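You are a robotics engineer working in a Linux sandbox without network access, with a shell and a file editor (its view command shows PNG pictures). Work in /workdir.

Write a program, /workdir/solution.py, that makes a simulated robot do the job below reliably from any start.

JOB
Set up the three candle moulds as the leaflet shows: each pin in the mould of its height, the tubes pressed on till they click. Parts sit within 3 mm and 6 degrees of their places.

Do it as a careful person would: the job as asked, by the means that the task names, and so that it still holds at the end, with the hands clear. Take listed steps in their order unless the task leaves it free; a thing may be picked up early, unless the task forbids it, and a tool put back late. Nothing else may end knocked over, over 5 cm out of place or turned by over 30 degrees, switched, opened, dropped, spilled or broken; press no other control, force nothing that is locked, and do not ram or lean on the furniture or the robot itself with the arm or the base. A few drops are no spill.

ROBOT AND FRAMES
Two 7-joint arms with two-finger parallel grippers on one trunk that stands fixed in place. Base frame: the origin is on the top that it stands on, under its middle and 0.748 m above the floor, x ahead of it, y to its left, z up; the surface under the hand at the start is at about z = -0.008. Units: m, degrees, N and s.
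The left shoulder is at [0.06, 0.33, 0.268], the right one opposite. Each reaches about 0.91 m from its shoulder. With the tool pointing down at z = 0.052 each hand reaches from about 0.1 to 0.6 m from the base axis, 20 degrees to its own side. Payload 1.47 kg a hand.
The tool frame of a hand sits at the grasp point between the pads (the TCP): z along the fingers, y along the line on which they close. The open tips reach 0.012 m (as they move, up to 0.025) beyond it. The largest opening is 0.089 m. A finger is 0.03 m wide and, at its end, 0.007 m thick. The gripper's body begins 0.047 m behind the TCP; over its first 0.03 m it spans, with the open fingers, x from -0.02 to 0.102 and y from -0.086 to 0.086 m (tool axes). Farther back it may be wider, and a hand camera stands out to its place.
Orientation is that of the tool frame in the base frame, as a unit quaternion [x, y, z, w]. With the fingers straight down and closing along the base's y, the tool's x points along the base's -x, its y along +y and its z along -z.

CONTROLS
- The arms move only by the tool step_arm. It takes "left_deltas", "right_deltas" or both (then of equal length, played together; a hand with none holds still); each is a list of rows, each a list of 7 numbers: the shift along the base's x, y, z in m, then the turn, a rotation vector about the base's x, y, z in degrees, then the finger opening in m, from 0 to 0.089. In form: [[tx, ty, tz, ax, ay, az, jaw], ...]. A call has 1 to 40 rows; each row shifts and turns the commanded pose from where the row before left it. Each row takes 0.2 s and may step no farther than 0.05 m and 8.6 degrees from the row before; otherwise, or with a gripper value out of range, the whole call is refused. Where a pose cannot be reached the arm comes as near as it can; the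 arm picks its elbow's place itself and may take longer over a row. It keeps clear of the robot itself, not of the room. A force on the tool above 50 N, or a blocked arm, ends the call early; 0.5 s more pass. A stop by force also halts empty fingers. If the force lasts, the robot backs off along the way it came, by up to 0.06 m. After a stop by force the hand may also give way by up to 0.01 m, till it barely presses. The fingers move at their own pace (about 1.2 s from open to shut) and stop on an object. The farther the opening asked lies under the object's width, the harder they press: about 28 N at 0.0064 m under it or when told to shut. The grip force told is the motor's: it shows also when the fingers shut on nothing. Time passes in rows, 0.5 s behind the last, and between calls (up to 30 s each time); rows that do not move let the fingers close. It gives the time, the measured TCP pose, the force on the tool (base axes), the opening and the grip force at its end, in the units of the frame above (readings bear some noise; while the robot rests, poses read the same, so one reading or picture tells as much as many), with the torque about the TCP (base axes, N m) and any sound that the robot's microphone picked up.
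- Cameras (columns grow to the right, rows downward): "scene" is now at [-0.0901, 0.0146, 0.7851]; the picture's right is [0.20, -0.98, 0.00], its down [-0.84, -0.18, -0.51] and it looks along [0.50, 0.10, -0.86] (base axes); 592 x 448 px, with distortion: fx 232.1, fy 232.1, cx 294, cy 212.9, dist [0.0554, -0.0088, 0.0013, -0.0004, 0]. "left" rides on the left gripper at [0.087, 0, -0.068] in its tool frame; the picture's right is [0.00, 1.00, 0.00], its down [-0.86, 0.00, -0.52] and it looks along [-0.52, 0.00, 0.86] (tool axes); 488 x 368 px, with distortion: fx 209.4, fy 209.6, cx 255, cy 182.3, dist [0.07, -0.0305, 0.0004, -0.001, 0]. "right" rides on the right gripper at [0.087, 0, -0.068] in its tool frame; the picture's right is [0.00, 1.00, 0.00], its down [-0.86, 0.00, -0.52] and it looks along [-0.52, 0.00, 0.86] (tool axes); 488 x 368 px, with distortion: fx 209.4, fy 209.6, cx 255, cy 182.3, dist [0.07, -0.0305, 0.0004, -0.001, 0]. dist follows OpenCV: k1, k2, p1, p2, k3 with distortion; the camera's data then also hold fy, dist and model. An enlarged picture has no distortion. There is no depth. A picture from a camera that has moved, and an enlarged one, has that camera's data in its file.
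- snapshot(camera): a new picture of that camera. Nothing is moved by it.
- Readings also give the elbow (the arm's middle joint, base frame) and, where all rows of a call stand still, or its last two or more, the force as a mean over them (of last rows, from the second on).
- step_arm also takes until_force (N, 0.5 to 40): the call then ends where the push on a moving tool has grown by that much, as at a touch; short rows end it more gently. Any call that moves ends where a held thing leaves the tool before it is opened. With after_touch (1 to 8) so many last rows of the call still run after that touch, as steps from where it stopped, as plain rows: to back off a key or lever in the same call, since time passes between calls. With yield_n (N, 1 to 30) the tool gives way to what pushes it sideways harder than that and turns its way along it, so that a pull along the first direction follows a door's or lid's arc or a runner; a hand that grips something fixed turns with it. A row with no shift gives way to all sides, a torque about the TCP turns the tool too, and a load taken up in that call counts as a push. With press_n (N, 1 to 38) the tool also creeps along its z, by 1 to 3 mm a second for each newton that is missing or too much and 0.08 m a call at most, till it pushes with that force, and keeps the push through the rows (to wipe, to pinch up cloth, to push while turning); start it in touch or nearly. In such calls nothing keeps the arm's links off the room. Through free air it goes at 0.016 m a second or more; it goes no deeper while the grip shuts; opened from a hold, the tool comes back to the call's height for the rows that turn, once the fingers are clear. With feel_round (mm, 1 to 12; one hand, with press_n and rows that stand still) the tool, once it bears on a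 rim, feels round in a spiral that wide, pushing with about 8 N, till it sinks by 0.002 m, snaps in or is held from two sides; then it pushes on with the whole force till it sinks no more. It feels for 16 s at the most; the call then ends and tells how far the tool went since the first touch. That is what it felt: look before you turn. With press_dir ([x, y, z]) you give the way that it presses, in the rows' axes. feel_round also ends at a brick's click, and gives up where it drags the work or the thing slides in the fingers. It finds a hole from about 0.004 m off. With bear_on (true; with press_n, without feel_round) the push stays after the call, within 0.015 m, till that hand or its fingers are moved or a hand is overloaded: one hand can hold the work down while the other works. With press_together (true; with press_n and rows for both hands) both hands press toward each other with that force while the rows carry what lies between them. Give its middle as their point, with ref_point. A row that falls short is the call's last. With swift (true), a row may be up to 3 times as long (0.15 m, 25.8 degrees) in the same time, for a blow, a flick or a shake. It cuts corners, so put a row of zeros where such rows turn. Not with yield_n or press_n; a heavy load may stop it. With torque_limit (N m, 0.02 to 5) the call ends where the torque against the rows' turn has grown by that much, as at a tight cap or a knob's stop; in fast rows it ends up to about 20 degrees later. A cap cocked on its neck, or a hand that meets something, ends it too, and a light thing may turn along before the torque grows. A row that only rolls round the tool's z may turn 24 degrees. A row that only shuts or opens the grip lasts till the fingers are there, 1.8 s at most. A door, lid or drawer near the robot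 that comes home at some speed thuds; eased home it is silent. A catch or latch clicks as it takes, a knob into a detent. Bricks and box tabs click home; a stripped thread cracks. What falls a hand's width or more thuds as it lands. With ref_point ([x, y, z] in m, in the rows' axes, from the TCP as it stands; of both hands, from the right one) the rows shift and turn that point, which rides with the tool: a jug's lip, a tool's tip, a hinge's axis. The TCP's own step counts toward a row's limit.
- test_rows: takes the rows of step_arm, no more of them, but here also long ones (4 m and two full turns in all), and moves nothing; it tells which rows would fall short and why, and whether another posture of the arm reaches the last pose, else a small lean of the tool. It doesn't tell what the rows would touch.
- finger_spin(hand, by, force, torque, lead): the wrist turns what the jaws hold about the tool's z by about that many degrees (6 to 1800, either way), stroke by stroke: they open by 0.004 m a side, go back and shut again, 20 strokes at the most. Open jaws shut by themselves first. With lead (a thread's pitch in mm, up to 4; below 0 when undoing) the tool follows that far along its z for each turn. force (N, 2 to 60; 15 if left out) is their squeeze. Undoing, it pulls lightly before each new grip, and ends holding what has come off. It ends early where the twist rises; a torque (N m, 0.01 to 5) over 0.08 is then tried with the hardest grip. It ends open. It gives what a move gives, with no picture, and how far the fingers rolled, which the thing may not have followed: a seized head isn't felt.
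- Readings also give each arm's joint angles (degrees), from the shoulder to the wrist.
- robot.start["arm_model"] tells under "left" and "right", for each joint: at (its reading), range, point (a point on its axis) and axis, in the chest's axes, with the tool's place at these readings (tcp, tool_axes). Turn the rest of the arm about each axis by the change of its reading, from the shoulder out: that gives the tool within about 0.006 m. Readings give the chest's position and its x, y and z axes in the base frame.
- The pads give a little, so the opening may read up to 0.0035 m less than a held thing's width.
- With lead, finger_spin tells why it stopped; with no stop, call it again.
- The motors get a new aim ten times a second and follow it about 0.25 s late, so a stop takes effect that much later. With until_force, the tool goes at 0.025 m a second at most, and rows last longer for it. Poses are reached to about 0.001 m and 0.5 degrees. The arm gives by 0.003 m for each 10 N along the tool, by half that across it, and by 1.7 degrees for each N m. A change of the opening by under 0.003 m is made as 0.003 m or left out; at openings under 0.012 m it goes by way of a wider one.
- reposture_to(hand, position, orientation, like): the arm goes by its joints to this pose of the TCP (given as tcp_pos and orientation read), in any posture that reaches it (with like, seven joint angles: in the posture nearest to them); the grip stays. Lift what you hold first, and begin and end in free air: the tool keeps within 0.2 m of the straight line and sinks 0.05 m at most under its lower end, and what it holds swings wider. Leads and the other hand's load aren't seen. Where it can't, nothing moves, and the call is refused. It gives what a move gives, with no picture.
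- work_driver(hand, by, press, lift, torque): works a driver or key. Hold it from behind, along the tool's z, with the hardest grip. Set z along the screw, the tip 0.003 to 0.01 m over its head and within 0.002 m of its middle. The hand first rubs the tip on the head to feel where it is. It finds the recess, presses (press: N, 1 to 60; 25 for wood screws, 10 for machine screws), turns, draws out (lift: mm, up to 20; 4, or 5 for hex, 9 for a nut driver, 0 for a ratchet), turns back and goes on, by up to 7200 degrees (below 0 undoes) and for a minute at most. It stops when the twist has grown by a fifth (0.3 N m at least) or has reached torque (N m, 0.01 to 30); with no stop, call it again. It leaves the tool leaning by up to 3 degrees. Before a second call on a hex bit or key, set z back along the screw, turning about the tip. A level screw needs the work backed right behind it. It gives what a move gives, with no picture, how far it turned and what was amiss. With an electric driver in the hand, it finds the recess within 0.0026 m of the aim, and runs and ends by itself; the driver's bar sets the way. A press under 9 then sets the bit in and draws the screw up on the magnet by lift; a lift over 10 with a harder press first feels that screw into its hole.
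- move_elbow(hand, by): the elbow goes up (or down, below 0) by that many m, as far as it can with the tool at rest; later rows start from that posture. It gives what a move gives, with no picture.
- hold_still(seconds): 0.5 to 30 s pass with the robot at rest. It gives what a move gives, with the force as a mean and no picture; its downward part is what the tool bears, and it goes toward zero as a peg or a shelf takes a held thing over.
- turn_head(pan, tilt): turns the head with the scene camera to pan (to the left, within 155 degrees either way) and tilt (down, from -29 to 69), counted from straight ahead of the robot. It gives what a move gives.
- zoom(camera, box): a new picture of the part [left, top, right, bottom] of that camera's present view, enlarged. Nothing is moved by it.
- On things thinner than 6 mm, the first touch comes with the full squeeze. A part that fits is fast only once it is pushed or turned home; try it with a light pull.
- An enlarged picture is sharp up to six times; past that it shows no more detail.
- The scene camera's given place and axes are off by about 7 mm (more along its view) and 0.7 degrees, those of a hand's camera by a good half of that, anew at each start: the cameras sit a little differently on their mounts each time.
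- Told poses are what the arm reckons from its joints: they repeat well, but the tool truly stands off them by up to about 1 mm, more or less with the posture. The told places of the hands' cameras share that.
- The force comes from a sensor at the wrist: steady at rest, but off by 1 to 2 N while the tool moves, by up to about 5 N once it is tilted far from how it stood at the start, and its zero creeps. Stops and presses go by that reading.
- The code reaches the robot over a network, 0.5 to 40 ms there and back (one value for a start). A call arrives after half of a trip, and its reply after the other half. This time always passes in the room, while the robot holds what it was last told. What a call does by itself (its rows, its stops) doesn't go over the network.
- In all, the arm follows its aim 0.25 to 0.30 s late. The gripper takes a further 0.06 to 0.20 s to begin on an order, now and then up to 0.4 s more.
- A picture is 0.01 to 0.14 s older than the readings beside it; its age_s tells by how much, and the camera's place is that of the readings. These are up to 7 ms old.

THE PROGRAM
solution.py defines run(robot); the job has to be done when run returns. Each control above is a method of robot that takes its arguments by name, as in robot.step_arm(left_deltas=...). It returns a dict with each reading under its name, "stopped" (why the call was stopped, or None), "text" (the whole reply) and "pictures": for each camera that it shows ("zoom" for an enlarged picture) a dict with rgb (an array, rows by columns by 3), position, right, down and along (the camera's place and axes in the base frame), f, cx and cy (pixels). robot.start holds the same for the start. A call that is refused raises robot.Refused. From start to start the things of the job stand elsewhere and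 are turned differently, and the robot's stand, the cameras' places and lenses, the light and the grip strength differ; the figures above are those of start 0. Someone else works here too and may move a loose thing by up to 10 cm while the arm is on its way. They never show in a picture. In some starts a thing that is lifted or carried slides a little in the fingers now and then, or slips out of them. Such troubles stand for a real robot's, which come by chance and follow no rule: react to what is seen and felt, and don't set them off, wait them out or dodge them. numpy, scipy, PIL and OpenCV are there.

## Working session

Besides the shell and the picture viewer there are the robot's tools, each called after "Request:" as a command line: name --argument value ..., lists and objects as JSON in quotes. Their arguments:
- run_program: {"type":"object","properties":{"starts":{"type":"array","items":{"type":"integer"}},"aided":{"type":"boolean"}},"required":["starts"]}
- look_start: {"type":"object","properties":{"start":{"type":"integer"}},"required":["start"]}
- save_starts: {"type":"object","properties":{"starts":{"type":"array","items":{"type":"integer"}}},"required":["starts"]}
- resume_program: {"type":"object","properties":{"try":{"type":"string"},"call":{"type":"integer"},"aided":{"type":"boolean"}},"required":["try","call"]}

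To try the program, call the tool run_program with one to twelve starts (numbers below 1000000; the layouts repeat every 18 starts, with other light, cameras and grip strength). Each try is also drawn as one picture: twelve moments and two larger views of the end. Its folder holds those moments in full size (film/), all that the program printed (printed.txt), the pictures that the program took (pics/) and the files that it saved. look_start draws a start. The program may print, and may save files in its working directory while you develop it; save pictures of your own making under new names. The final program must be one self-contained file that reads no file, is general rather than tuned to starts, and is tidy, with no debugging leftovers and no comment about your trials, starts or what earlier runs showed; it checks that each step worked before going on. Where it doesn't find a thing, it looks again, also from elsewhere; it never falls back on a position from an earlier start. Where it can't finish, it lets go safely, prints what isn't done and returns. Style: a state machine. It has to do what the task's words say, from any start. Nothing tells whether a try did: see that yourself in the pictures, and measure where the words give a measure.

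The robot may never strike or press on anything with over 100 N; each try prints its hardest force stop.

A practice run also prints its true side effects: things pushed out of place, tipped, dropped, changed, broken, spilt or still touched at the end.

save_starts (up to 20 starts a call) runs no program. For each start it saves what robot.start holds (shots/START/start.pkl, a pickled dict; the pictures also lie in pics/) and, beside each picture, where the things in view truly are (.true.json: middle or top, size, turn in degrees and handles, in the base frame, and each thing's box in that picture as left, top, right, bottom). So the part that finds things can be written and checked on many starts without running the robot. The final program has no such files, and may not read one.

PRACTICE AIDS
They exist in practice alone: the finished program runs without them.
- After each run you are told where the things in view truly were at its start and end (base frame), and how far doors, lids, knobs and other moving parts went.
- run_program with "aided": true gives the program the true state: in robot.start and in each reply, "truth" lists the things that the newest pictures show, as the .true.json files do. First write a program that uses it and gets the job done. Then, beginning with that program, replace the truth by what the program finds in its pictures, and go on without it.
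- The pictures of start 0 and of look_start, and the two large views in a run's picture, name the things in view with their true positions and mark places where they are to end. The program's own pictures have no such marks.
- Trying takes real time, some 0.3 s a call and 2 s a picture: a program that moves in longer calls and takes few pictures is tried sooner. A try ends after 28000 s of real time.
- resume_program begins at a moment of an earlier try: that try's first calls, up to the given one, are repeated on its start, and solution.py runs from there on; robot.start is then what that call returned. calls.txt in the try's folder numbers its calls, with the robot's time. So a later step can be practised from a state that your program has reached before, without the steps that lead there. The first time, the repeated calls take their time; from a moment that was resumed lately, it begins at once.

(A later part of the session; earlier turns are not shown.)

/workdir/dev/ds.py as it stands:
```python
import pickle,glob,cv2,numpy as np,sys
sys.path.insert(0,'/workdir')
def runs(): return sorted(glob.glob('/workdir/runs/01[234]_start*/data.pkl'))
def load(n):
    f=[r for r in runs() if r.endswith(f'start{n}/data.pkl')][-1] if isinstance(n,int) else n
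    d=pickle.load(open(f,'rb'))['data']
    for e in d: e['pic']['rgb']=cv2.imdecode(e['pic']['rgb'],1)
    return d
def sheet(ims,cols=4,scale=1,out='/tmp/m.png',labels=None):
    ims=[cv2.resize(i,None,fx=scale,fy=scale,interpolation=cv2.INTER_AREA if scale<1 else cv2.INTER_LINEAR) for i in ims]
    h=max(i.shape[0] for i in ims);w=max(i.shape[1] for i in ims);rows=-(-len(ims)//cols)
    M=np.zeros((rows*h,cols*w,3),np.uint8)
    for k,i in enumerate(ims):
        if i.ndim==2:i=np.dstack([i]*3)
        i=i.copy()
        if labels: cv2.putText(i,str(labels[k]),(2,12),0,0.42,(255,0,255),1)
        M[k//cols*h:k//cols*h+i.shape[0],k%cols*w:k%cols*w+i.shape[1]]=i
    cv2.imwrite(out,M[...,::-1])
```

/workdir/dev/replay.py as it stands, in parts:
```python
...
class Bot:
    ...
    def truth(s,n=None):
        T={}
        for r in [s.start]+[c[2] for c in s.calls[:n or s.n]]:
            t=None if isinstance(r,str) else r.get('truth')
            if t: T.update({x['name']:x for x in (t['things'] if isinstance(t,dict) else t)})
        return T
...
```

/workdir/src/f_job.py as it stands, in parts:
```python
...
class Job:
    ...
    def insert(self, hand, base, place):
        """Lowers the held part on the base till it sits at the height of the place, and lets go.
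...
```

```bash
cd /workdir && cat src/f_job.py
```

```text
# ---------------------------------------------------------------------- job

SETBACKS_ALLOWED = 6
KEYS = list(itertools.product(KINDS, range(3)))


class State(enum.Enum):
    SURVEY = enum.auto()
    CHOOSE = enum.auto()
    FIND = enum.auto()
    PICK = enum.auto()
    HAND_OVER = enum.auto()
    MOUNT = enum.auto()
    PRESS = enum.auto()
    VERIFY = enum.auto()
    LET_GO = enum.auto()
    FINAL_CHECK = enum.auto()
    WITHDRAW = enum.auto()
    DONE = enum.auto()


class Job:
    """The state machine. Each state is a method of the same name, which returns the next state."""

    def __init__(self, robot):
        self.hands = self.left, self.right = Hand(robot, "left"), Hand(robot, "right")
        self.bench = Bench([hand.arm for hand in self.hands])
        self.hand, self.key = self.left, None
        self.surveyed, self.clicked, self.checked = False, set(), set()
        self.last_seen, self.taken_from, self.failed_grasps = {}, {}, []
        self.setbacks = dict.fromkeys([None, *KEYS], 0)

    def run(self):
        state = State.SURVEY
        while state is not State.DONE:
            try:
                state = getattr(self, state.name.lower())()
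            except Trouble as trouble:
                print(f"Setback in {state.name}: {trouble}.")
                self.setbacks[self.key] += 1
                if isinstance(trouble, Dropped):
                    self.last_seen[trouble.part.key] = trouble.part.middle
                state = {State.LET_GO: State.CHOOSE, State.WITHDRAW: State.DONE}.get(state, State.LET_GO)
        undone = [f"{SIZES[size]} {kind}" for kind, size in KEYS if (kind, size) not in self.bench.mounted]
        print(f"Not done: {', '.join(undone)}." if undone else "All three moulds are set up.")

    # Moving about

    def other(self, hand):
        return self.right if hand is self.left else self.left

    def nearer(self, point):
        return min(self.hands, key=lambda hand: abs(length(flat(point - hand.arm.shoulder)) - 0.38))

    def park(self, hand):
        if not hand.parked:
            spot = flat(hand.arm.shoulder) + [0.21, 0.21 * hand.outward, 0.3]
            self.cross(hand, Pose(spot, pointing_down(90 * hand.outward)))
            hand.parked = True

    def travel(self, hand, goal, *later):
        """Takes the hand to the goal, with the other one out of its way."""
        self.park(self.other(hand))
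        self.cross(hand, goal, *later)

    def cross(self, hand, goal, *later):
        """Goes up, across at the lowest clear height, and down, in a posture that also reaches the later poses."""
        hand.parked = False
        arm, start = hand.arm, hand.pose
        if difference(start, goal.shifted(UP * (start.tcp - goal.tcp))) < 15:
            hand.move(start.no_lower(goal.tcp[2]), goal.no_lower(start.tcp[2]), goal)
            return
        for posture in arm.postures(goal, *later):
            for height in np.arange(min(start.tcp[2], goal.tcp[2]), 0.42, 0.025):
                first, last = hand.pose.no_lower(height), goal.no_lower(height)
                ends = arm.settle(first, hand.joints, np.zeros(7)), arm.solve(last, posture)
                if ends[0] is None or ends[1] is None:
                    break
                if not self.bench.is_clear(hand.boxes(), (arm.forward(joints)[0] for joints in np.linspace(*ends, 28))):
                    continue
                if difference(first, hand.pose) > 2:
                    hand.move(first)
                if hand.swing_to(last, ends[1]):
                    if difference(last, goal) > 1:
                        hand.move(goal)
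                    return
        raise OutOfReach(f"the {hand.side} hand has no clear way to {goal.tcp.round(2)}")

    def easiest(self, hand, poses, jaw, rise=0.0):
        """The least awkward of the poses that the hand reaches, also from that much higher."""
        obstacles = self.bench.obstacles()
        for pose in sorted(poses, key=lambda pose: self.bench.awkwardness(hand, pose, jaw, obstacles)):
            if hand.arm.postures(pose, pose.shifted(UP * rise)):
                return pose
        raise OutOfReach(f"the {hand.side} hand does not reach {poses[0].tcp.round(2)}")

    # Looking about

    def overviews(self, hand, centre):
        """Views of a region from high up on three sides, each taken when it is asked for."""
        for side in (-100, 0, 100):
            try:
                self.travel(hand, hand.viewpoint(flat(centre), hand.arm.azimuth(centre) - side * hand.outward))
            except OutOfReach:
                continue
            yield hand.look(flat(centre), 2.3 * REGION)

    def close_views(self, hand, thing):
        """Two views of a thing from different sides, with the tool just over it."""
        views, yaw = [], heading(hand.pose.axes[:, 0])
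        for turns in (range(0, 360, 30), (70, -70, 110, -110)):
            poses = [Pose(thing.top + UP * 0.05, pointing_down(yaw + by)) for by in turns]
            self.travel(hand, self.easiest(hand, poses, hand.width))
            views.append(hand.look(thing.middle, 0.07 + 0.7 * thing.height))
            yaw = heading(hand.pose.axes[:, 0])
        return views

    def locate_plate(self, hand):
        bench = self.bench
        known = [bench.plate.foot] if bench.plate else []
        level = bench.table + PLATE_THICKNESS * MM * bench.plate.scale if known else bench.table
        for centre in [*known, *grid([0.3], [0.1, -0.2, 0.4], [level])]:
            for view in self.overviews(hand, centre):
                plate = find_plate([view], centre, bench.plate.scale if known else None)
                if plate:
                    bench.move_plate(plate.moved(UP * (level - plate.foot[2])))
                    return view
        raise Trouble("the plate is not to be seen")

    def calibrate(self, hand):
        """Measures the plate, and how the hand's camera sits on its mount, by views from all round and a touch."""
        bench = self.bench
        views = [self.locate_plate(hand)]
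        plate = bench.plate
        bench.back = plate.foot[0] + 0.13
        azimuth = hand.arm.azimuth(plate.foot)

        def view_from(yaw, aside, height):
            spot = plate.foot + attitude(azimuth) @ [0, aside, height]
            self.travel(hand, Pose(spot, pointing_down(azimuth + yaw)))
            return hand.look(plate.foot, 0.1 + 0.7 * height)

        hand.set_jaw(0.0)
        views += [view_from(*place) for place in ((-130, 0.05, 0.2), (0, 0, 0.16), (130, -0.05, 0.2))]
        plate = fit(plate, views, freedom((20, 20, 5), (FIXED, FIXED, 5), 0.05), 15 * MM, mount_error=hand.mount_error)
        between_rings = plate.to_world(plate.shape.seats[:2].mean(0)) + UP * finger_reach(0)
        poses = [Pose(between_rings, pointing_down(heading(plate.axes[:, 0]) + by)) for by in (90, -90)]
        touch = self.easiest(hand, poses, 0.0, 0.04)
        self.travel(hand, touch.backed(0.04), touch.backed(-0.01))
        if not hand.feel(touch.backed(-0.025)):
            raise Trouble("the plate is not to be felt")
        plate = plate.moved(UP * (hand.pose.tcp[2] - between_rings[2]))
        hand.move(hand.pose.backed(0.04))
        hand.set_jaw(FULL_OPENING)
        views += [view_from(yaw, 0, 0.07) for yaw in (110, 0, -110)]
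        hand.move(hand.pose.backed(0.12))
        plate = fit(plate, views, freedom((20, 20, FIXED), (FIXED, FIXED, 5), 0.05), 8 * MM, mount_error=hand.mount_error)
        if plate.score < 2 * SEEN:
            hand.mount_error[:] = 0
            raise Trouble("the views of the plate disagree")
        bench.move_plate(plate)

    def search_region(self, hand, centre, kinds):
        """Checks the loose parts round the centre, and looks there for the missing ones of these kinds."""
        bench = self.bench
        hand.set_jaw(FULL_OPENING)
        views = list(self.overviews(hand, centre))
        if len(views) < 2:
            return
        keys = [key for key in KEYS if key[0] in kinds and key not in bench.parts]
        for part in bench.loose():
            if length(flat(part.middle - centre)) < REGION and not bench.follow(part, views, 0.03):
                self.forget(part.key)
                keys.append(part.key)
        bench.identify(centre, views, keys)

    def forget(self, key):
        self.last_seen[key] = self.bench.parts.pop(key).middle
        self.bench.mounted.discard(key)

    def tray(self, hand):
        """The middle of the region beside the plate on the hand's side."""
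        return np.array([0.33, self.bench.plate.foot[1] + 0.3 * hand.outward, 0])

    # States

    def survey(self):
        for hand in self.hands:
            hand.move(hand.pose.no_lower(0.33).shifted([-0.02, 0, 0]))
        for hand, kinds in ((self.right, ("tube", "cap")), (self.left, ("plug", "pin"))):
            self.calibrate(hand)
            self.search_region(hand, self.tray(hand), kinds)
        self.bench.back = max([self.bench.back] + [part.middle[0] + 0.02 for part in self.bench.loose()])
        self.surveyed = True
        return State.CHOOSE

    def choose(self):
        """Takes the leaflet's steps in their order, and within a step the part that lies most free."""
        bench = self.bench
        if not self.surveyed:
            return State.SURVEY if self.setbacks[None] < 3 else State.WITHDRAW
        undone = [key for key in KEYS if key not in bench.mounted]
        given_up = {size for kind, size in undone if self.setbacks[kind, size] >= SETBACKS_ALLOWED}
        undone = [key for key in undone if key[1] not in given_up]
        if not undone:
            return State.FINAL_CHECK
        step = [key for key in undone if key[0] == undone[0][0]]
        missing = [key for key in step if key not in bench.parts]
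        if missing:
            self.key = missing[0]
            return State.FIND
        placed = [key for key in step if bench.sits(bench.parts[key])]
        if placed:
            self.key, self.hand = placed[0], self.nearer(bench.parts[placed[0]].foot)
            return State.PRESS if self.key[0] == "tube" else State.VERIFY
        self.key = min(step, key=lambda key: self.best_grasp(bench.parts[key])[0] + self.setbacks[key] + 0.2 * key[1])
        return State.PICK

    def find(self):
        """Looks round the part's last place, then over the whole table."""
        bench, plate, place = self.bench, self.bench.plate, self.bench.place(*self.key)
        centres = [self.last_seen[self.key]] if self.key in self.last_seen else []
        if centres and length(flat(centres[0] - place.foot)) < 0.04:
            seen = self.inspect(self.nearer(place.foot), place)
            if seen:
                bench.parts[self.key] = seen
                return State.CHOOSE
        centres += [plate.foot, *map(self.tray, self.hands), *grid([0.12, 0.5], plate.foot[1] + np.array([-0.2, 0.15]), [0])]
        for centre in centres:
            self.search_region(self.nearer(centre), centre, [place.kind])
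            if self.key in bench.parts:
                return State.CHOOSE
        bench.phantoms.clear()
        self.setbacks[self.key] += 1
        raise Trouble(f"the {place} is not to be seen")

    def best_grasp(self, part):
        """The cost, the hand and the grasp of the easiest way to take a part.

        A pin is best taken so that the pads straighten it as they close.
        """
        bench, obstacles = self.bench, self.bench.obstacles()
        seat = bench.place(*part.key).top
        lean = np.degrees(flat(part.axis)) * bool(bench.holder(part))
        options = []
        for hand in self.hands:
            mounting = hand if righted(part).axis[2] > 0.75 else self.other(hand)
            distance = length(flat(part.middle - hand.arm.shoulder))
            extra = distance + 5 * (length(flat(seat - mounting.arm.shoulder)) > 0.69)
            for grasp in grasps(part, bench.table) if distance < 0.72 else []:
                tried = sum(3 * np.exp(-difference(grasp.pose, pose.rolled(by)) / 25)
                            for pose in self.failed_grasps for by in (0, 180))
                cost = bench.awkwardness(hand, grasp.pose, grasp.opening, obstacles) + extra + tried
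                options.append((cost + 0.03 * (lean @ grasp.pose.axes[:, 0]) ** 2, hand, grasp))
        for cost, hand, grasp in sorted(options, key=lambda option: option[0]):
            if hand.arm.postures(grasp.pose, grasp.pose.backed(0.11)):
                return cost, hand, grasp
        return np.inf, None, None

    def plan_grasp(self):
        part = self.bench.parts[self.key]
        _, hand, grasp = self.best_grasp(part)
        if hand is None:
            raise OutOfReach(f"no hand reaches the {part}")
        self.hand = hand
        return grasp

    def look_at_part(self, pose, grasp):
        """Looks from the pose at the part that is to be taken, and at its neighbours."""
        bench, hand, part = self.bench, self.hand, self.bench.parts[self.key]
        self.travel(hand, pose, grasp.pose)
        hand.set_jaw(max(grasp.opening, 0.06))
        view = hand.look(part.middle, 0.06 + 1.2 * length(pose.tcp - grasp.pose.tcp))
        if not bench.follow(part, [view], 0.03):
            bench.phantoms.append(part)
            self.forget(self.key)
            raise Trouble(f"the {part} is not where it was")
        for other in bench.loose():
            if other.key != self.key and view.shows((bench.holder(other) or other).hull).mean() > 0.7:
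                bench.follow(other, [view], 0.03)
        return view

    def approach(self):
        """Looks at the part from the side and from over it, till both looks agree on where it lies."""
        bench = self.bench
        for _ in range(4):
            grasp = self.plan_grasp()
            asides = [grasp.pose.backed(0.11).rolled(by) for by in (80, -80)]
            views = [self.look_at_part(self.easiest(self.hand, asides, grasp.opening), grasp)]
            before = bench.parts[self.key]
            grasp = self.plan_grasp()
            views.append(self.look_at_part(grasp.pose.backed(0.045), grasp))
            if apart(before, bench.parts[self.key]) < 6 * MM and bench.follow(bench.parts[self.key], views, 3 * MM):
                return views
        raise Trouble(f"the {before} does not lie still")

    def check_pin(self, holder, views):
        """Checks that the pin in a holder is of the length wanted, and notes how it leans."""
        pins = self.bench.pins_in(holder, views)
        self.forget(self.key)
        if pins and pins[0].key not in self.bench.mounted:
            self.bench.parts[pins[0].key] = pins[0]
        if self.key not in self.bench.parts:
            raise Trouble(f"this is not the {self.bench.place(*self.key)}")

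    def pick(self):
        bench, views = self.bench, self.approach()
        holder = bench.holder(bench.parts[self.key])
        if holder:
            self.check_pin(holder, views)
        grasp = self.plan_grasp()
        hand, part = self.hand, righted(bench.parts[self.key])
        if difference(hand.pose, grasp.pose.backed(0.045)) > 10:
            self.travel(hand, grasp.pose.backed(0.045), grasp.pose)
        hand.set_jaw(grasp.opening)
        if hand.feel(grasp.pose.no_lower(hand.pose.tcp[2]), grasp.pose):
            hand.move(hand.pose.backed(max(finger_reach(grasp.width) - finger_reach(grasp.opening), 0) + 0.3 * MM))
        if hand.pose.tcp[2] > grasp.pose.tcp[2] + 6 * MM or not hand.take(part, grasp.width):
            self.failed_grasps.append(grasp.pose)
            hand.set_jaw(grasp.opening)
            hand.move(grasp.pose.backed(0.06))
            raise Trouble(f"the fingers did not get round the {part}")
        self.forget(self.key)
        self.taken_from.setdefault(self.key, part.middle)
        hand.move(hand.pose.backed(0.03), pace=0.01)
        return State.MOUNT if hand.load.axis[2] > 0.75 else State.HAND_OVER

    def meeting(self, giver, taker):
        """The giver's pose and the taker's grasp for passing the part on, as low as there is room."""
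        bench = self.bench
        axes = pointing_down(90 * giver.outward, -angle(UP, -giver.held.axis) / 2)
        for height, y, side in grid(steps(0.15, 0.3, 0.03), [bench.plate.foot[1] - 0.16, 0], [1, -1]):
            pose = Pose(np.array([0.33, y, bench.table + height]), axes)
            part = pose.to_world(giver.held)
            across = unit(np.cross(-part.axis, [side, 0, 0]))
            grasp = end_grasp(part, np.c_[np.cross(across, -part.axis), across, -part.axis])
            ways = (giver, [pose, pose.backed(0.09)]), (taker, [grasp.pose, grasp.pose.backed(0.11)])
            if all(bench.is_clear(hand.boxes(), poses) and hand.arm.postures(*poses) for hand, poses in ways):
                return pose, grasp
        raise OutOfReach("the hands cannot meet")

    def hand_over(self):
        """Passes a part that is held by its side or its foot to the other hand, which takes it by its top."""
        giver, taker = self.hand, self.other(self.hand)
        sight_load(giver, giver.look(giver.load.middle, 0.11))
        taker.set_jaw(2 * giver.held.radius + 20 * MM)
        pose, grasp = self.meeting(giver, taker)
        self.travel(giver, pose, pose.backed(0.09))
        self.cross(taker, grasp.pose.backed(0.11), grasp.pose)
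        try:
            for distance in (0.07, 0.035):
                taker.move(grasp.pose.backed(distance))
                giver.rest()
                sight_load(giver, taker.look(giver.load.middle, 0.11))
                grasp = end_grasp(giver.load, swing(grasp.pose.axes[:, 2], -giver.load.axis) @ grasp.pose.axes)
            if taker.feel(grasp.pose.backed(0.03), grasp.pose) or not taker.take(giver.load, grasp.width):
                taker.set_jaw(grasp.opening)
                raise Trouble(f"the {taker.side} hand did not get hold of the {giver.held}")
        except Trouble:
            taker.move(grasp.pose.backed(0.11))
            raise
        self.hand = taker
        giver.release()
        giver.move(pose.backed(0.09))
        taker.rest()
        return State.MOUNT

    def sight_base(self, hand, base):
        """Looks at the held part and at what it goes on. Gives the latter, or None."""
        view = hand.look((hand.load.middle + base.top) / 2, 0.09 + 0.5 * length(hand.load.top - base.top))
        sight_load(hand, view)
        seen = self.bench.sight(base, [view], hiding=[hand.load])
        if seen:
            self.bench.update(base, seen)
        return seen

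    def insert(self, hand, base, place):
        """Lowers the held part on the base till it sits at the height of the place, and lets go.

        Tells whether the base was there.
        """
        bench, kind = self.bench, place.kind
        pin = bench.parts["pin", place.size] if kind in ("tube", "cap") else None
        rise = (pin or base).top[2] - place.foot[2] + 0.03
        entry = (pin if kind == "cap" else base).top[2] - place.foot[2] + 7 * MM
        slack = (3 if kind in ("plug", "cap") else 6) * MM
        if kind == "cap":
            views = self.close_views(hand, pin.moved(UP * 0.4 * pin.height))
            pin = standing_pins(pin.foot, pin.scale, views, [base])[pin.size]
        poses = [placing(hand.held, place, pointing_down(yaw)) for yaw in range(0, 360, 15)]
        goal = self.easiest(hand, poses, hand.width + 16 * MM, rise)
        self.travel(hand, goal.shifted(UP * rise), goal)
        for hop in np.array([0, 0, 0, 2, -2, 4, -4]) * MM:
            seen, high = self.sight_base(hand, base), hand.pose.tcp[2] > goal.tcp[2] + entry + 0.015
            if high and not seen:
                return False
            base = seen or base
            place = place.moved(flat(base.top - place.foot))
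            goal = placing(hand.held, place, goal.axes).shifted(hop * flat(goal.axes[:, 0]))
            hover = goal.shifted(UP * entry)
            if high:
                if hand.feel(hover.no_lower(hand.pose.tcp[2]), hover, pace=0.005):
                    raise Trouble(f"something is in the way of the {place}")
                continue
            way = [hover, goal.shifted(-5 * MM * UP)]
            if kind == "cap":
                over_pin = goal.shifted(flat(pin.top - base.top) * 0.7)
                way[:1] = over_pin.shifted(UP * entry), over_pin.shifted(UP * 13 * MM), goal.shifted(UP * 10 * MM)
            unloaded = hand.force
            hand.feel(*way, pace=0.0025)
            if hand.pose.tcp[2] > goal.tcp[2] + slack / 2:
                hand.push(6.0, unloaded, hand.pose.tcp[2] - goal.tcp[2])
            if hand.pose.tcp[2] < goal.tcp[2] + slack:
                bench.parts[place.key] = hand.load
                hand.release()
                hand.move(hand.pose.backed(0.045), pace=0.015)
                return True
            hand.move(hand.pose.no_lower(hover.tcp[2]), pace=0.01)
        raise Trouble(f"the {place} does not go home")

    def mount(self):
        bench, hand, (kind, size) = self.bench, self.hand, self.key
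        clicks = hand.clicks
        if not self.insert(hand, bench.base(kind, size), bench.place(kind, size)):
            self.locate_plate(hand)
            base = bench.base(kind, size)
            if not self.insert(hand, base, bench.place(kind, size)):
                bench.mounted -= {base.key, ("pin", size)} if base.kind == "plug" else {base.key}
                raise Trouble(f"the {base} is not to be seen")
        if kind != "tube":
            return State.VERIFY
        if hand.clicks > clicks:
            self.clicked.add(size)
        return State.PRESS

    def press(self):
        """Presses on the tube's rim with the fingertips till it clicks."""
        hand, tube = self.hand, self.bench.parts[self.key]
        if tube.size not in self.clicked:
            jaw, yaw, clicks = 2 * tube.radius - 9 * MM, heading(hand.pose.axes[:, 0]), hand.clicks
            rims = [Pose(tube.top, pointing_down(yaw + by)).backed(finger_reach(jaw)) for by in range(0, 360, 30)]
            rim = self.easiest(hand, rims, jaw, 0.025)
            self.travel(hand, rim.backed(0.025), rim)
            hand.set_jaw(jaw)
            unloaded = hand.force
            hand.feel(rim.backed(-8 * MM))
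            hand.push(41.0, unloaded, 8 * MM)
            hand.move(rim.backed(0.025))
            if hand.clicks == clicks:
                self.bench.update(tube, self.inspect(hand, tube) or tube)
                raise Trouble(f"the {tube} has not clicked")
            self.clicked.add(tube.size)
        return State.VERIFY

    def inspect(self, hand, part):
        """The part as two close views show it on its mould, or None."""
        hand.set_jaw(max(hand.jaw, 0.05))
        views = self.close_views(hand, part)
        if part.kind != "pin":
            return self.bench.sight(part, views)
        pins = self.bench.pins_in(self.bench.base(*part.key), views)
        return next((pin for pin in pins if pin.size == part.size), None)

    def verify(self):
        """Sees that the part sits as the leaflet shows."""
        bench, part = self.bench, self.bench.parts[self.key]
        seen = self.inspect(self.hand, part)
        self.forget(self.key)
        if seen:
            bench.parts[self.key] = seen
        if not seen or not bench.sits(seen):
            raise Trouble(f"the {part} is not in its place")
        bench.mounted.add(self.key)
        return State.CHOOSE

    def let_go(self):
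        """Sets down what a hand still holds."""
        for hand in self.hands:
            if hand.held:
                self.set_down(hand)
        return State.CHOOSE

    def set_down(self, hand):
        bench, part = self.bench, hand.held
        stands = [holder for holder in bench.free_holders() if holder.kind == "stand"]
        try:
            if part.kind == "pin" and not part.lies and stands:
                if self.insert(hand, stands[0], Thing("pin", part.size, stands[0].foot, np.eye(3), part.scale)):
                    return
            spot = self.taken_from[part.key]
            poses = [Pose(flat(spot - pointing_down(yaw) @ part.middle) + UP * (bench.table + part.hull[:, 2].max()),
                          pointing_down(yaw)) for yaw in range(0, 360, 30)]
            pose = self.easiest(hand, poses, hand.width + 16 * MM, 0.05)
            self.travel(hand, pose.backed(0.05), pose)
        finally:
            while hand.held and not hand.feel(hand.pose.shifted(-0.1 * UP)):
                pass
            if hand.held:
                bench.parts[part.key] = hand.load
                hand.release()
                hand.move(hand.pose.backed(0.05))

    def final_check(self):
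        """Looks once more at the top part of each mould."""
        for size in set(range(3)) - self.checked:
            self.checked.add(size)
            built = [(kind, size) for kind in KINDS if (kind, size) in self.bench.mounted]
            if built and built[-1] != self.key:
                self.key = built[-1]
                return State.VERIFY
        return State.WITHDRAW

    def withdraw(self):
        for hand in self.hands:
            self.park(hand)
        return State.DONE


def run(robot):
    Job(robot).run()
```

```bash
cd /workdir && cat dev/wrap.py dev/replay.py dev/L dev/pics.py dev/ed.py; cat solution.py | tail -60; ls runs; ls runs/016*
```

```text
# ======================= development wrapper (never part of the final program)
import pickle as _pk, traceback as _tb, time as _time
np.set_printoptions(precision=1, suppress=True, linewidth=200)
_NAME={'plug':'%s mould plug','tube':'%s mould tube','cap':'%s centring cap','pin':'%s wick pin'}
def _name(k,i): return _NAME[k]%(('short','medium','long') if k=='pin' else SIZES)[i] if k in _NAME else 'mould plate' if k=='plate' else ''
_FAULTS=globals().get('FAULTS')
class _Rec:
    def __init__(s,robot):
        s.r=robot;s.start=robot.start;s.Refused=robot.Refused;s.f=open('log.txt','w');s.calls=[];s.T={};s.t=0;s.n=0;s.job=None;s.state='';s.note(robot.start)
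    def log(s,*a): print(*a,file=s.f,flush=True)
    def note(s,r):
        t=r.get('truth')
        if t: s.T.update({x['name']:dict(x,n=s.n) for x in (t['things'] if isinstance(t,dict) else t)})
    def pack(s,r):
        r=dict(r);r['pictures']={c:dict(p,rgb=cv2.imencode('.png',p['rgb'])[1]) for c,p in r.get('pictures',{}).items()};return r
    def err(s,t):
        if t is None: return 'None'
        x=s.T.get(_name(*t.key));o=f'{t} {t.middle/MM} tilt {angle(t.axis,UP):.1f} sc {t.score:.2f}'
        if x and x['n']>=s.n-1:
            o+=f" err {(t.middle-x['centre'])/MM} ttilt {x['tilt']}"
            if t.kind=='cap': o+=f" spinerr {wrap(heading(t.axes[:,0])-x['yaw'],180):.1f}"
        return o
    def __getattr__(s,m):
        def call(**k):
            s.n+=1
            if _FAULTS: _FAULTS(s,m,k)
            try: r=getattr(s.r,m)(**k)
            except s.Refused as e:
                s.calls.append((m,k,str(e)));s.log(f'  #{s.n} REFUSED',m,np.round(k.get('position',0),3).tolist(),np.round(k.get('like',0)),e);raise
            s.calls.append((m,k,s.pack(r) if m=='zoom' else {a:b for a,b in r.items() if a!='pictures'}));s.note(r);s.t=r.get('time_s',s.t)
            h=k.get('hand') or k.get('camera') or ('left' if 'left_deltas' in k else 'right' if 'right_deltas' in k else s.job.hand.side)
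            known=('tcp_pos','orientation','wrist_force','moment','grip_width','gripper_force','joint angles','elbow','chest','head pan','pictures','text','truth','time_s','stopped','joints allow','mean force','stops so','of its own')
            x={a:b for a,b in r.items() if not any(q in a for q in known)} or ''
            if m=='zoom': s.log(f'  #{s.n} zoom',h[0],x)
            else: s.log(f"  #{s.n} {s.t}",h[0],m[:4]+'?'*('until_force' in k),np.array(r[h+'_tcp_pos'])/MM,'yaw %.0f'%heading(Rotation.from_quat(r[h+'_orientation']).as_matrix()[:,0]),np.round(r[h+'_joint angles']).astype(int) if m[0]=='r' else '','F',r[h+'_wrist_force'],'w %.1f/%.0f'%(r[h+'_grip_width']/MM,r[h+'_gripper_force']),'TOUCH' if 'changed by as' in (r['stopped'] or '') else (r['stopped'] or '')[11:85],x)
            return r
        return call
def run(robot):
    R=_Rec(robot)
    def hook(owner,name,after=None,before=None):
        f=owner[name] if isinstance(owner,dict) else getattr(owner,name)
        f=getattr(f,'orig',f)
        def g(*a,**k):
            if before: before(*a,**k)
            r=f(*a,**k)
            if after: after(r,*a,**k)
            return r
        g.orig=f
        if isinstance(owner,dict): owner[name]=g
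        else: setattr(owner,name,g)
    def enter(j,n): R.state=n;n!='CHOOSE' and R.log('==',n,j.key,'t',R.t,'cpu %.0f'%_time.process_time())
    for st in State:
        if st is not State.DONE: hook(Job,st.name.lower(),before=lambda j,n=st.name:enter(j,n))
    hook(Bench,'sight',lambda r,b,t,*a,**k:R.log('    sight',R.err(r) if r else f'{t} NOT SEEN','moved',(r.middle-t.middle)/MM if r else ''))
    hook(globals(),'sight_load',lambda r,h,v:R.log('    load',R.err(h.load),'in tool',h.held.foot/MM,np.degrees(h.held.axis[:2])))
    hook(globals(),'standing_pins',lambda r,*a:R.log('    pins',[float(round(p.score,2)) for p in r],R.err(max(r,key=lambda p:p.score))))
    hook(Bench,'identify',lambda r,b,c,v,keys:[R.log('    found',k,R.err(b.parts.get(k))) for k in keys])
    hook(Bench,'move_plate',lambda r,b,p:R.log('    plate',R.err(p),'yaw %.1f scale %.3f table %.1f'%(heading(p.axes[:,0]),p.scale,b.table/MM),[(x['size'][0]/.28,x['foot_top_z'],x['yaw']) for n,x in R.T.items() if n=='mould plate']))
    hook(Job,'calibrate',lambda r,j,h:R.log('    mount error',h.mount_error[:3]/MM,np.degrees(h.mount_error[3:])))
    hook(Job,'best_grasp',lambda r,j,p:R.state=='PICK' and r[1] and R.log('    grasp cost %.2f spare %.0f'%(r[0],(r[2].opening-r[2].width)/MM)))
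    hook(Hand,'release',before=lambda h:R.log('    release %.1f high'%((h.load.foot[2]-R.job.bench.place(*h.held.key).foot[2])/MM)))
    globals()['print']=lambda *a,**k:(__import__('builtins').print(*a,**k) if k else (__import__('builtins').print(f'[{R.n}]',*a),R.log('PRINT',*a)))
    try:
        R.job=Job(R);R.job.run()
        if R.T:
            R.note(robot.snapshot(camera='scene'));p=R.T['mould plate'];s=p['size'][0]/.28;A=attitude(p['yaw']);out=[]
            for k,i in KEYS:
                x=R.T.get(_name(k,i))
                if x: out.append(f"{k}{i}{((np.array(x['centre'])-p['centre'])@A/MM-[(i-1)*92*s,0,0])[:2].round().astype(int)}z{(x['foot_top_z'][0]-p['foot_top_z'][0])/MM-s*(10+dict(plug=0,pin=7,tube=7,cap=TUBE_LENGTH[i]-1)[k]):.0f}t{x['tilt']}"+(f"y{wrap(x['yaw']-p['yaw'],180):.0f}" if k=='cap' else ''))
            R.log('END',*out)
    except Exception:
        R.log(_tb.format_exc());print('CRASH',_tb.format_exc()[-600:])
    finally:
        _pk.dump(dict(start=R.pack(robot.start),calls=R.calls),open('rec.pkl','wb'))
"""replay(run, upto, src=None): re-run the run's own program (or the current src) on its recorded replies; stops before call upto+1. Returns (globals, job, robot)."""
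import pickle, glob, cv2, numpy as np, sys
np.set_printoptions(precision=1, suppress=True, linewidth=200)
class Stop(BaseException): pass
class Refused(Exception): pass
def unpack(r):
    r=dict(r);r['pictures']={c:dict(p,rgb=cv2.imdecode(p['rgb'],-1)) for c,p in r.get('pictures',{}).items()};return r
def folder(run): return sorted(glob.glob(f'/workdir/runs/*{run}'))[-1]
class Bot:
    Refused=Refused
    def __init__(s,run,upto):
        d=pickle.load(open(folder(run)+'/rec.pkl','rb'));s.start=unpack(d['start']);s.calls=d['calls'];s.n=0;s.upto=upto
    def truth(s,n=None):
        T={}
        for r in [s.start]+[c[2] for c in s.calls[:n or s.n]]:
            t=None if isinstance(r,str) else r.get('truth')
            if t: T.update({x['name']:x for x in (t['things'] if isinstance(t,dict) else t)})
        return T
    def __getattr__(s,m):
        def call(**k):
            if s.n>=s.upto: raise Stop
            mm,kk,r=s.calls[s.n]
            if mm!=m: print('DIVERGED at',s.n+1,m,mm);raise Stop
            s.n+=1
            if isinstance(r,str): raise Refused(r)
            return unpack(r)
        return call
def source(run=None):
    return open(folder(run)+'/solution.py').read().split('# =======================')[0] if run else ''.join(open(f).read() for f in sorted(glob.glob('/workdir/src/*.py')))
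def replay(run,upto,current=False,prepare=None):
    G={'__name__':'sol'};exec(source(None if current else run),G)
    if prepare: prepare(G)
    bot=Bot(run,upto);job=G['Job'](bot)
    try: job.run()
    except Stop:
        tb=sys.exc_info()[2];bot.frames={}
        while tb: bot.frames[tb.tb_frame.f_code.co_name]=tb.tb_frame.f_locals;tb=tb.tb_next
    return G,job,bot
#!/bin/sh
# dev/L RUN FROM TO : log lines between two call numbers
awk -v a=$2 -v b=$3 '{if($1 ~ /^#/){n=substr($1,2)+0} if(n>=a&&n<=b&&!($2=="zoom"&&NF==3))print}' $(ls -d /workdir/runs/*$1 | tail -1)/log.txt | sed 's/  */ /g; s/\[ /[/g; s/, / /g' | cut -c1-${4:-170}
"""python3 dev/pics.py RUN COLS SCALE call... -> /tmp/m.png"""
import sys;sys.path.insert(0,'/workdir/dev')
from replay import *
from ds import sheet
b=Bot(sys.argv[1],0);ns=[int(a) for a in sys.argv[4:]]
sheet([unpack(b.calls[n-1][2])['pictures']['zoom']['rgb'] for n in ns],int(sys.argv[2]),float(sys.argv[3]),labels=[str(n) for n in ns])
def sub(f,a,b):
    f='/workdir/'+f if '/' in f else __import__('glob').glob(f'/workdir/src/{f}_*.py')[0]
    s=open(f).read();assert s.count(a)==1,(f,s.count(a),a[:80]);open(f,'w').write(s.replace(a,b))
def between(f,a,z,b):
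    """replace from the start of a up to (not including) z"""
    f='/workdir/'+f if '/' in f else __import__('glob').glob(f'/workdir/src/{f}_*.py')[0]
    s=open(f).read();assert s.count(a)==1,(f,s.count(a),a[:80]);i=s.index(a);j=s.index(z,i+1) if z else len(s);open(f,'w').write(s[:i]+b+s[j:])
    def let_go(self):
        """Sets down what a hand still holds."""
        for hand in self.hands:
            if hand.held:
                self.set_down(hand)
        return State.CHOOSE

    def set_down(self, hand):
        bench, part = self.bench, hand.held
        stands = [holder for holder in bench.free_holders() if holder.kind == "stand"]
        try:
            if part.kind == "pin" and not part.lies and stands:
                if self.insert(hand, stands[0], Thing("pin", part.size, stands[0].foot, np.eye(3), part.scale)):
                    return
            spot = self.taken_from[part.key]
            poses = [Pose(flat(spot - pointing_down(yaw) @ part.middle) + UP * (bench.table + part.hull[:, 2].max()),
                          pointing_down(yaw)) for yaw in range(0, 360, 30)]
            pose = self.easiest(hand, poses, hand.width + 16 * MM, 0.05)
            self.travel(hand, pose.backed(0.05), pose)
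        finally:
            while hand.held and not hand.feel(hand.pose.shifted(-0.1 * UP)):
                pass
            if hand.held:
                bench.parts[part.key] = hand.load
                hand.release()
                hand.move(hand.pose.backed(0.05))

    def final_check(self):
        """Looks once more at the top part of each mould."""
        for size in set(range(3)) - self.checked:
            self.checked.add(size)
            built = [(kind, size) for kind in KINDS if (kind, size) in self.bench.mounted]
            if built and built[-1] != self.key:
                self.key = built[-1]
                return State.VERIFY
        return State.WITHDRAW

    def withdraw(self):
        for hand in self.hands:
            self.park(hand)
        return State.DONE


def run(robot):
    Job(robot).run()

def run(robot):
    np.set_printoptions(precision=0,suppress=True,linewidth=200)
    robot.start['pictures']=robot.snapshot(camera='left')['pictures']
    h=Hand(robot,'left');h.jaw=0.0215;arm=h.arm
    def sw(q):
        j=np.radians(q);ok=h.swing(arm.forward(j)[0],j);off=np.abs(np.degrees(h.joints)-q).max()
        return ('O' if off<6 else '(%d)'%off) if ok else 'x'
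    h.move(h.pose.no_lower(.15))
    B=[55,-22,0,135]
    print(sw(B+[0,62,60]))
    for k,q6 in enumerate((20,0,-20,-45)):
        R=range(0,166,33)[::1-2*(k%2)]
        print(q6,[f"{q5}{sw(B+[q5,q6,80-q5])}" for q5 in R])
    for q in ([0,62,80],[0,0,80],[165,0,-85],[165,-62,-85],[165,0,-85],[0,0,80],[0,62,80]): print(q,sw(B+q),end='; ')
002_start0
003_start0
005_start0
006_start0
007_start0
008_start0
009_start0
010_start36
011_start37
011_start38
011_start39
012_start37
013_start38
013_start39
013_start40
013_start41
013_start42
013_start43
013_start44
013_start45
013_start46
013_start47
013_start50
013_start53
014_start0
015_start54
016_start55
016_start56
016_start57
016_start58
017_start57
018_start57
019_start57
020_start57
runs/016_start55:
calls.txt
film
film.png
log.txt
pics
printed.txt
rec.pkl
solution.py

runs/016_start56:
calls.txt
film
film.png
log.txt
pics
printed.txt
rec.pkl
solution.py

runs/016_start57:
calls.txt
film
film.png
log.txt
pics
printed.txt
rec.pkl
solution.py

runs/016_start58:
calls.txt
film
film.png
log.txt
pics
printed.txt
rec.pkl
solution.py
```

```bash
cd /workdir; cat dev/v1.py | head -60
```

```text
import sys,time;sys.path.insert(0,'/workdir/dev')
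from ds import *
for _f in ('a_base','b_parts','c_vision'): exec(compile(open(f'/workdir/src/{_f}.py').read(),f'/workdir/src/{_f}.py','exec'))
np.set_printoptions(precision=2,suppress=True,linewidth=200)
STARTS=(37,38,39,40,41,42,43,44,45,46,47,50,53)
NAME={'plug':'%s mould plug','tube':'%s mould tube','cap':'%s centring cap','pin':'%s wick pin'}
def name(k,i): return NAME[k]%(('short','medium','long') if k=='pin' else SIZES)[i]
CAL=pickle.load(open('/workdir/dev/cal.pkl','rb'))
def mk(e,err=np.zeros(6)):
    h=e['hand'];r=e['reading'];v=View(e['pic'],err[:6],Pose(np.array(r[h+'_tcp_pos']),Rotation.from_quat(r[h+'_orientation']).as_matrix()),r[h+'_grip_width']);v.e=e;return v
def views(n,*tags,d=None): return [mk(e,CAL[n][e['hand']][0]) for e in d or load(n) if e['tag'] in tags]
def draw(v,things,z=1,mask=False,edges=False):
    o=v.rgb.copy()
    if edges: o[v.cells(v.edges)]=(0,255,0)
    if mask: o[(cv2.dilate(v.free,np.ones((3,3),np.uint8))>0)&(v.free==0)]=(0,255,255)
    o=cv2.resize(o,None,fx=z,fy=z)
    for t in things:
        for p in v.project(t.outline(v.eye)[0])[0]: cv2.circle(o,tuple(int(x) for x in ((p+.5)*z-.5)*8),6,(255,0,255),-1,cv2.LINE_AA,3)
    return o
```

```bash
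cd /workdir && dev/L 016_start55 425 475 200
```

```text
 #425 623.4 r step [279.4 -133.4 74.2] yaw -90 F [0.0 -0.3 -0.1] w 69.1/0 
 sight large cap [279.9 -133.6 9.9] tilt 1.0 sc 0.74 err [0.9 0.4 -0.1] ttilt 0 spinerr -0.1 moved [-0.2 -0.3 -0.1]
 sight large cap [280. -133. 9.1] tilt 1.4 sc 0.71 err [1. 1. -0.9] ttilt 0 spinerr -0.2 moved [0.1 0.6 -0.8]
 grasp cost 1.03 spare 16
 #427 627.1 r step? [280.6 -132.1 27.3] yaw -90 F [0.3 -0.1 0.1] w 69.1/0 
 #428 629.0 r step [280.7 -132.1 27.4] yaw -90 F [0.3 -0.2 0.6] w 53.5/27 
 #429 630.4 r step [280.2 -132.7 58. ] yaw -90 F [0.2 -0.5 -0.3] w 53.5/27 
== MOUNT ('cap' 2) t 630.4 cpu 66
 #430 631.3 r step [280.5 -132.8 82.7] yaw -90 F [0.3 -0.1 -0.1] w 53.5/27 
 #431 632.6 r repo [167.7 5.9 202. ] yaw -90 [68 -21 4 142 2 59 160] F [0.1 -0.1 -0.4] w 53.5/27 
 #433 634.9 r repo [168. 6.3 201.8] yaw -20 [70 -21 2 142 1 59 91] F [0.3 -0.2 -0.2] w 53.5/27 
 pins [-0.11 0.12 -0.0] medium pin [170. 6.6 58.3] tilt 5.3 sc 0.12 err [-88. -32.4 2.3] ttilt 0
 #435 636.9 r repo [172.1 5.7 168.8] yaw 25 [75 -18 -3 146 -1 52 47] F [0.1 -0.2 -0.2] w 53.5/27 
 load large cap [173.2 5.8 150.6] tilt 1.4 sc 0.67 err [0.2 -0.2 -0.4] ttilt 0 spinerr 0.2 in tool [0.9 0.4 25.2] [1.4 0. ]
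 sight large tube [172.7 6. 56.6] tilt 0.3 sc 0.80 err [0.7 1. 0.6] ttilt 0 moved [0.3 0.3 0.1]
 #437 638.7 r step? [171.1 5. 145.9] yaw 25 F [-0.1 -0.3 -0.3] w 53.5/28 
 load large cap [172.6 5.1 127.7] tilt 0.3 sc 0.69 err [-0.4 0.1 -0.3] ttilt 1 spinerr -0.4 in tool [0.9 0.4 25.2] [1.4 0.1]
 sight large tube [172.8 5.8 56.6] tilt 0.3 sc 0.81 err [0.8 0.8 0.6] ttilt 0 moved [0.1 -0.2 0. ]
 #439 642.9 r step? [170.9 6.6 121.2] yaw 25 F [-0.1 -0.1 -0.2] w 53.5/27 TOUCH 
 #440 643.9 r step [171.6 6.9 120.5] yaw 25 F [-0.8 -0.6 4.1] w 53.5/27 
 #441 644.8 r step [171.3 6.7 120.1] yaw 25 F [-0.3 -1.9 7.6] w 53.5/27 
 #442 645.6 r step [171.5 5.8 120.7] yaw 25 F [0.0 -0.2 0.8] w 53.5/27 
 #443 646.8 r step [171.8 5.5 145.7] yaw 25 F [-0.1 -0.3 -0.6] w 53.5/27 
 load large cap [173. 5.9 128. ] tilt 2.0 sc 0.67 err [0. -0.1 -0. ] ttilt 1 spinerr -0.2 in tool [0.4 0.2 24.7] [3.5 0.2]
 sight large tube [172.9 6. 56.6] tilt 0.3 sc 0.77 err [0.9 -0. 0.6] ttilt 0 moved [0.1 0.2 0.1]
 #445 649.9 r step? [164.4 9. 128. ] yaw 25 F [-0.2 0.0 2.6] w 53.5/27 TOUCH 
 #446 650.9 r step [164.1 10.9 127.5] yaw 25 F [0.0 -0.1 8.6] w 53.5/27 
 #447 651.6 r step [163.6 11.4 127.6] yaw 25 F [-0.1 -0.1 5.9] w 53.5/28 
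 #448 652.6 r step [163.6 10.4 143.4] yaw 25 F [-0.2 -0.3 -0.6] w 53.5/27 
 load large cap [165.7 10.6 125.4] tilt 0.3 sc 0.68 err [-0.3 -0.4 -0.6] ttilt 1 spinerr -0.3 in tool [0.4 0.5 25.1] [3.6 0.1]
 sight large tube [172.8 5.8 56.6] tilt 0.3 sc 0.76 err [0.8 -0.2 0.6] ttilt 0 moved [-0.1 -0.1 -0. ]
 #450 656.4 r step? [172.6 5.6 120.5] yaw 26 F [0.2 -0.4 -0.3] w 53.5/27 TOUCH 
 #451 657.4 r step [172.6 6.1 120.1] yaw 26 F [-0.1 -1.1 3.1] w 53.5/27 
 #452 658.4 r step [173.3 6.3 118.3] yaw 26 F [-0.1 -1.2 5.1] w 53.5/27 
 #453 659.4 r step [173.1 6.5 118.1] yaw 26 F [0.5 -1.9 7.3] w 53.5/27 
 #454 660.1 r step [173.1 6.4 118.1] yaw 26 F [0.1 -0.4 0.3] w 53.5/27 
 #455 661.4 r step [172.8 7. 146. ] yaw 26 F [0.4 0.2 -0.2] w 53.5/27 
 load large cap [175.4 7.6 128.8] tilt 7.6 sc 0.66 err [0.4 -0.4 -0.2] ttilt 8 spinerr 0.3 in tool [0.3 0.4 24.2] [10.9 0.4]
 sight large tube [173. 5.9 56.6] tilt 0.2 sc 0.81 err [1. -0.1 0.6] ttilt 0 moved [0.2 0. -0. ]
 #457 664.9 r step? [160.7 6. 127.3] yaw 25 F [0.1 -0.5 2.4] w 53.5/28 TOUCH 
 #458 665.9 r step [159.8 7.6 126.8] yaw 25 F [0.2 -0.6 7.7] w 53.5/28 
 #459 666.7 r step [159.1 7.8 127.1] yaw 25 F [0.5 -0.5 4.0] w 53.5/27 
 #460 667.6 r step [158.7 6.7 142. ] yaw 25 F [0.0 -0.5 -0.6] w 53.5/27 
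 load large cap [163.4 8.2 125.1] tilt 0.4 sc 0.67 err [0.4 0.2 0.1] ttilt 1 spinerr -0.7 in tool [0.2 0.4 24.4] [10.8 0.5]
 sight large tube [172.8 6.1 56.6] tilt 0.3 sc 0.78 err [0.8 0.1 0.6] ttilt 0 moved [-0.2 0.2 0. ]
 #462 671.8 r step? [172.2 5.7 119.7] yaw 26 F [0.1 -0.9 0.5] w 53.5/27 TOUCH 
 #463 672.7 r step [172.5 6.2 119.3] yaw 26 F [-0.1 -2.7 5.5] w 53.5/27 
 #464 673.5 r step [172.5 6.1 119.3] yaw 26 F [0.0 -0.9 0.5] w 53.5/26 
 #465 674.7 r step [171.9 6.2 144.6] yaw 26 F [-0.3 0.0 -0.6] w 53.5/26 
 load large cap [176.3 8. 127.8] tilt 2.4 sc 0.70 err [0.3 -0. -0.2] ttilt 2 spinerr -0.0 in tool [-0. 0.1 24.2] [13. 0.8]
 sight large tube [173. 6.3 56.6] tilt 0.3 sc 0.77 err [1. 0.3 0.6] ttilt 0 moved [0.1 0.3 0. ]
 #467 678.5 r step? [158.6 5.6 127. ] yaw 26 F [-0.1 -0.7 2.4] w 53.5/27 TOUCH 
 #468 679.5 r step [158.6 6.1 125.7] yaw 26 F [0.0 -0.3 6.9] w 53.5/27 
 #469 680.2 r step [158.8 6.1 125.9] yaw 26 F [0.5 -0.5 4.0] w 53.5/27 
 #470 681.2 r step [157.7 4.7 141. ] yaw 26 F [-0.3 -0.7 -0.5] w 53.5/27 
PRINT Setback in MOUNT: the large cap does not go home.
== LET_GO ('cap' 2) t 681.2 cpu 68
 #471 682.3 r step [157.6 4.6 179.8] yaw 26 F [0.3 -0.4 -0.6] w 53.5/27 
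 #472 684.0 r repo [278.4 -133.7 179.1] yaw 30 [42 -33 0 155 0 58 12] F [-0.1 0.0 -0.2] w 53.5/27 
 #473 685.4 r step [277.8 -133.9 79.3] yaw 30 F [0.2 -0.1 0.2] w 53.5/27 
 #474 688.9 r step? [278.3 -133.8 30.7] yaw 30 F [-0.3 -0.1 0.1] w 53.5/27 TOUCH 
 release -81.2 high
 #475 690.0 r step [278.3 -133.8 30.7] yaw 30 F [-0.2 -0.3 0.2] w 69.6/0 
```

```bash
cd /workdir && python3 dev/pics.py 016_start55 3 1 432 434 436 438 444 449 && python3 - <<'E'
import sys;sys.path.insert(0,'dev')
from replay import *
b=Bot('016_start55',0)
for n in (432,436,438,444,449,456,461,466):
    T=b.truth(n)
    print(n,[(k[:9],np.round(np.array(T[k]['centre'])*1000,1).tolist(),T[k]['tilt'],T[k]['foot_top_z']) for k in ('long wick pin','large mould tube','large mould plug','large centring cap')])
print(T['long wick pin'],T['mould plate'])
E
```

```text
432 [('long wick', [174.0, 5.0, 64.0], 3, [0.016, 0.112]), ('large mou', [172.0, 5.0, 56.0], 0, [0.016, 0.096]), ('large mou', [172.0, 5.0, 19.0], 0, [0.009, 0.03]), ('large cen', [168.0, 4.0, 184.0], 0, [0.177, 0.192])]
436 [('long wick', [174.0, 5.0, 64.0], 3, [0.016, 0.112]), ('large mou', [172.0, 5.0, 56.0], 0, [0.016, 0.096]), ('large mou', [172.0, 5.0, 19.0], 0, [0.009, 0.03]), ('large cen', [173.0, 6.0, 151.0], 0, [0.144, 0.158])]
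438 [('long wick', [174.0, 5.0, 64.0], 3, [0.016, 0.112]), ('large mou', [172.0, 5.0, 56.0], 0, [0.016, 0.096]), ('large mou', [172.0, 5.0, 19.0], 0, [0.009, 0.03]), ('large cen', [173.0, 5.0, 128.0], 1, [0.121, 0.136])]
444 [('long wick', [172.0, 6.0, 64.0], 0, [0.016, 0.112]), ('large mou', [172.0, 6.0, 56.0], 0, [0.016, 0.096]), ('large mou', [172.0, 6.0, 19.0], 0, [0.009, 0.03]), ('large cen', [173.0, 6.0, 128.0], 1, [0.121, 0.136])]
449 [('long wick', [171.0, 7.0, 64.0], 2, [0.016, 0.112]), ('large mou', [172.0, 6.0, 56.0], 0, [0.016, 0.096]), ('large mou', [172.0, 6.0, 19.0], 0, [0.009, 0.03]), ('large cen', [166.0, 11.0, 126.0], 1, [0.118, 0.134])]
456 [('long wick', [174.0, 7.0, 64.0], 3, [0.016, 0.112]), ('large mou', [172.0, 6.0, 56.0], 0, [0.016, 0.096]), ('large mou', [172.0, 6.0, 19.0], 0, [0.009, 0.03]), ('large cen', [175.0, 8.0, 129.0], 8, [0.118, 0.139])]
461 [('long wick', [173.0, 8.0, 64.0], 4, [0.016, 0.112]), ('large mou', [172.0, 6.0, 56.0], 0, [0.016, 0.096]), ('large mou', [172.0, 6.0, 19.0], 0, [0.009, 0.03]), ('large cen', [163.0, 8.0, 125.0], 1, [0.118, 0.133])]
466 [('long wick', [174.0, 7.0, 64.0], 3, [0.016, 0.112]), ('large mou', [172.0, 6.0, 56.0], 0, [0.016, 0.096]), ('large mou', [172.0, 6.0, 19.0], 0, [0.009, 0.03]), ('large cen', [176.0, 8.0, 128.0], 2, [0.12, 0.136])]
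{'name': 'long wick pin', 'centre': [0.174, 0.007, 0.064], 'size': [0.004, 0.004, 0.096], 'yaw': -82.0, 'tilt': 3, 'foot_top_z': [0.016, 0.112]} {'name': 'mould plate', 'centre': [0.258, 0.038, 0.007], 'size': [0.281, 0.09, 0.016], 'yaw': -159.0, 'tilt': 0, 'foot_top_z': [-0.001, 0.015]}
```

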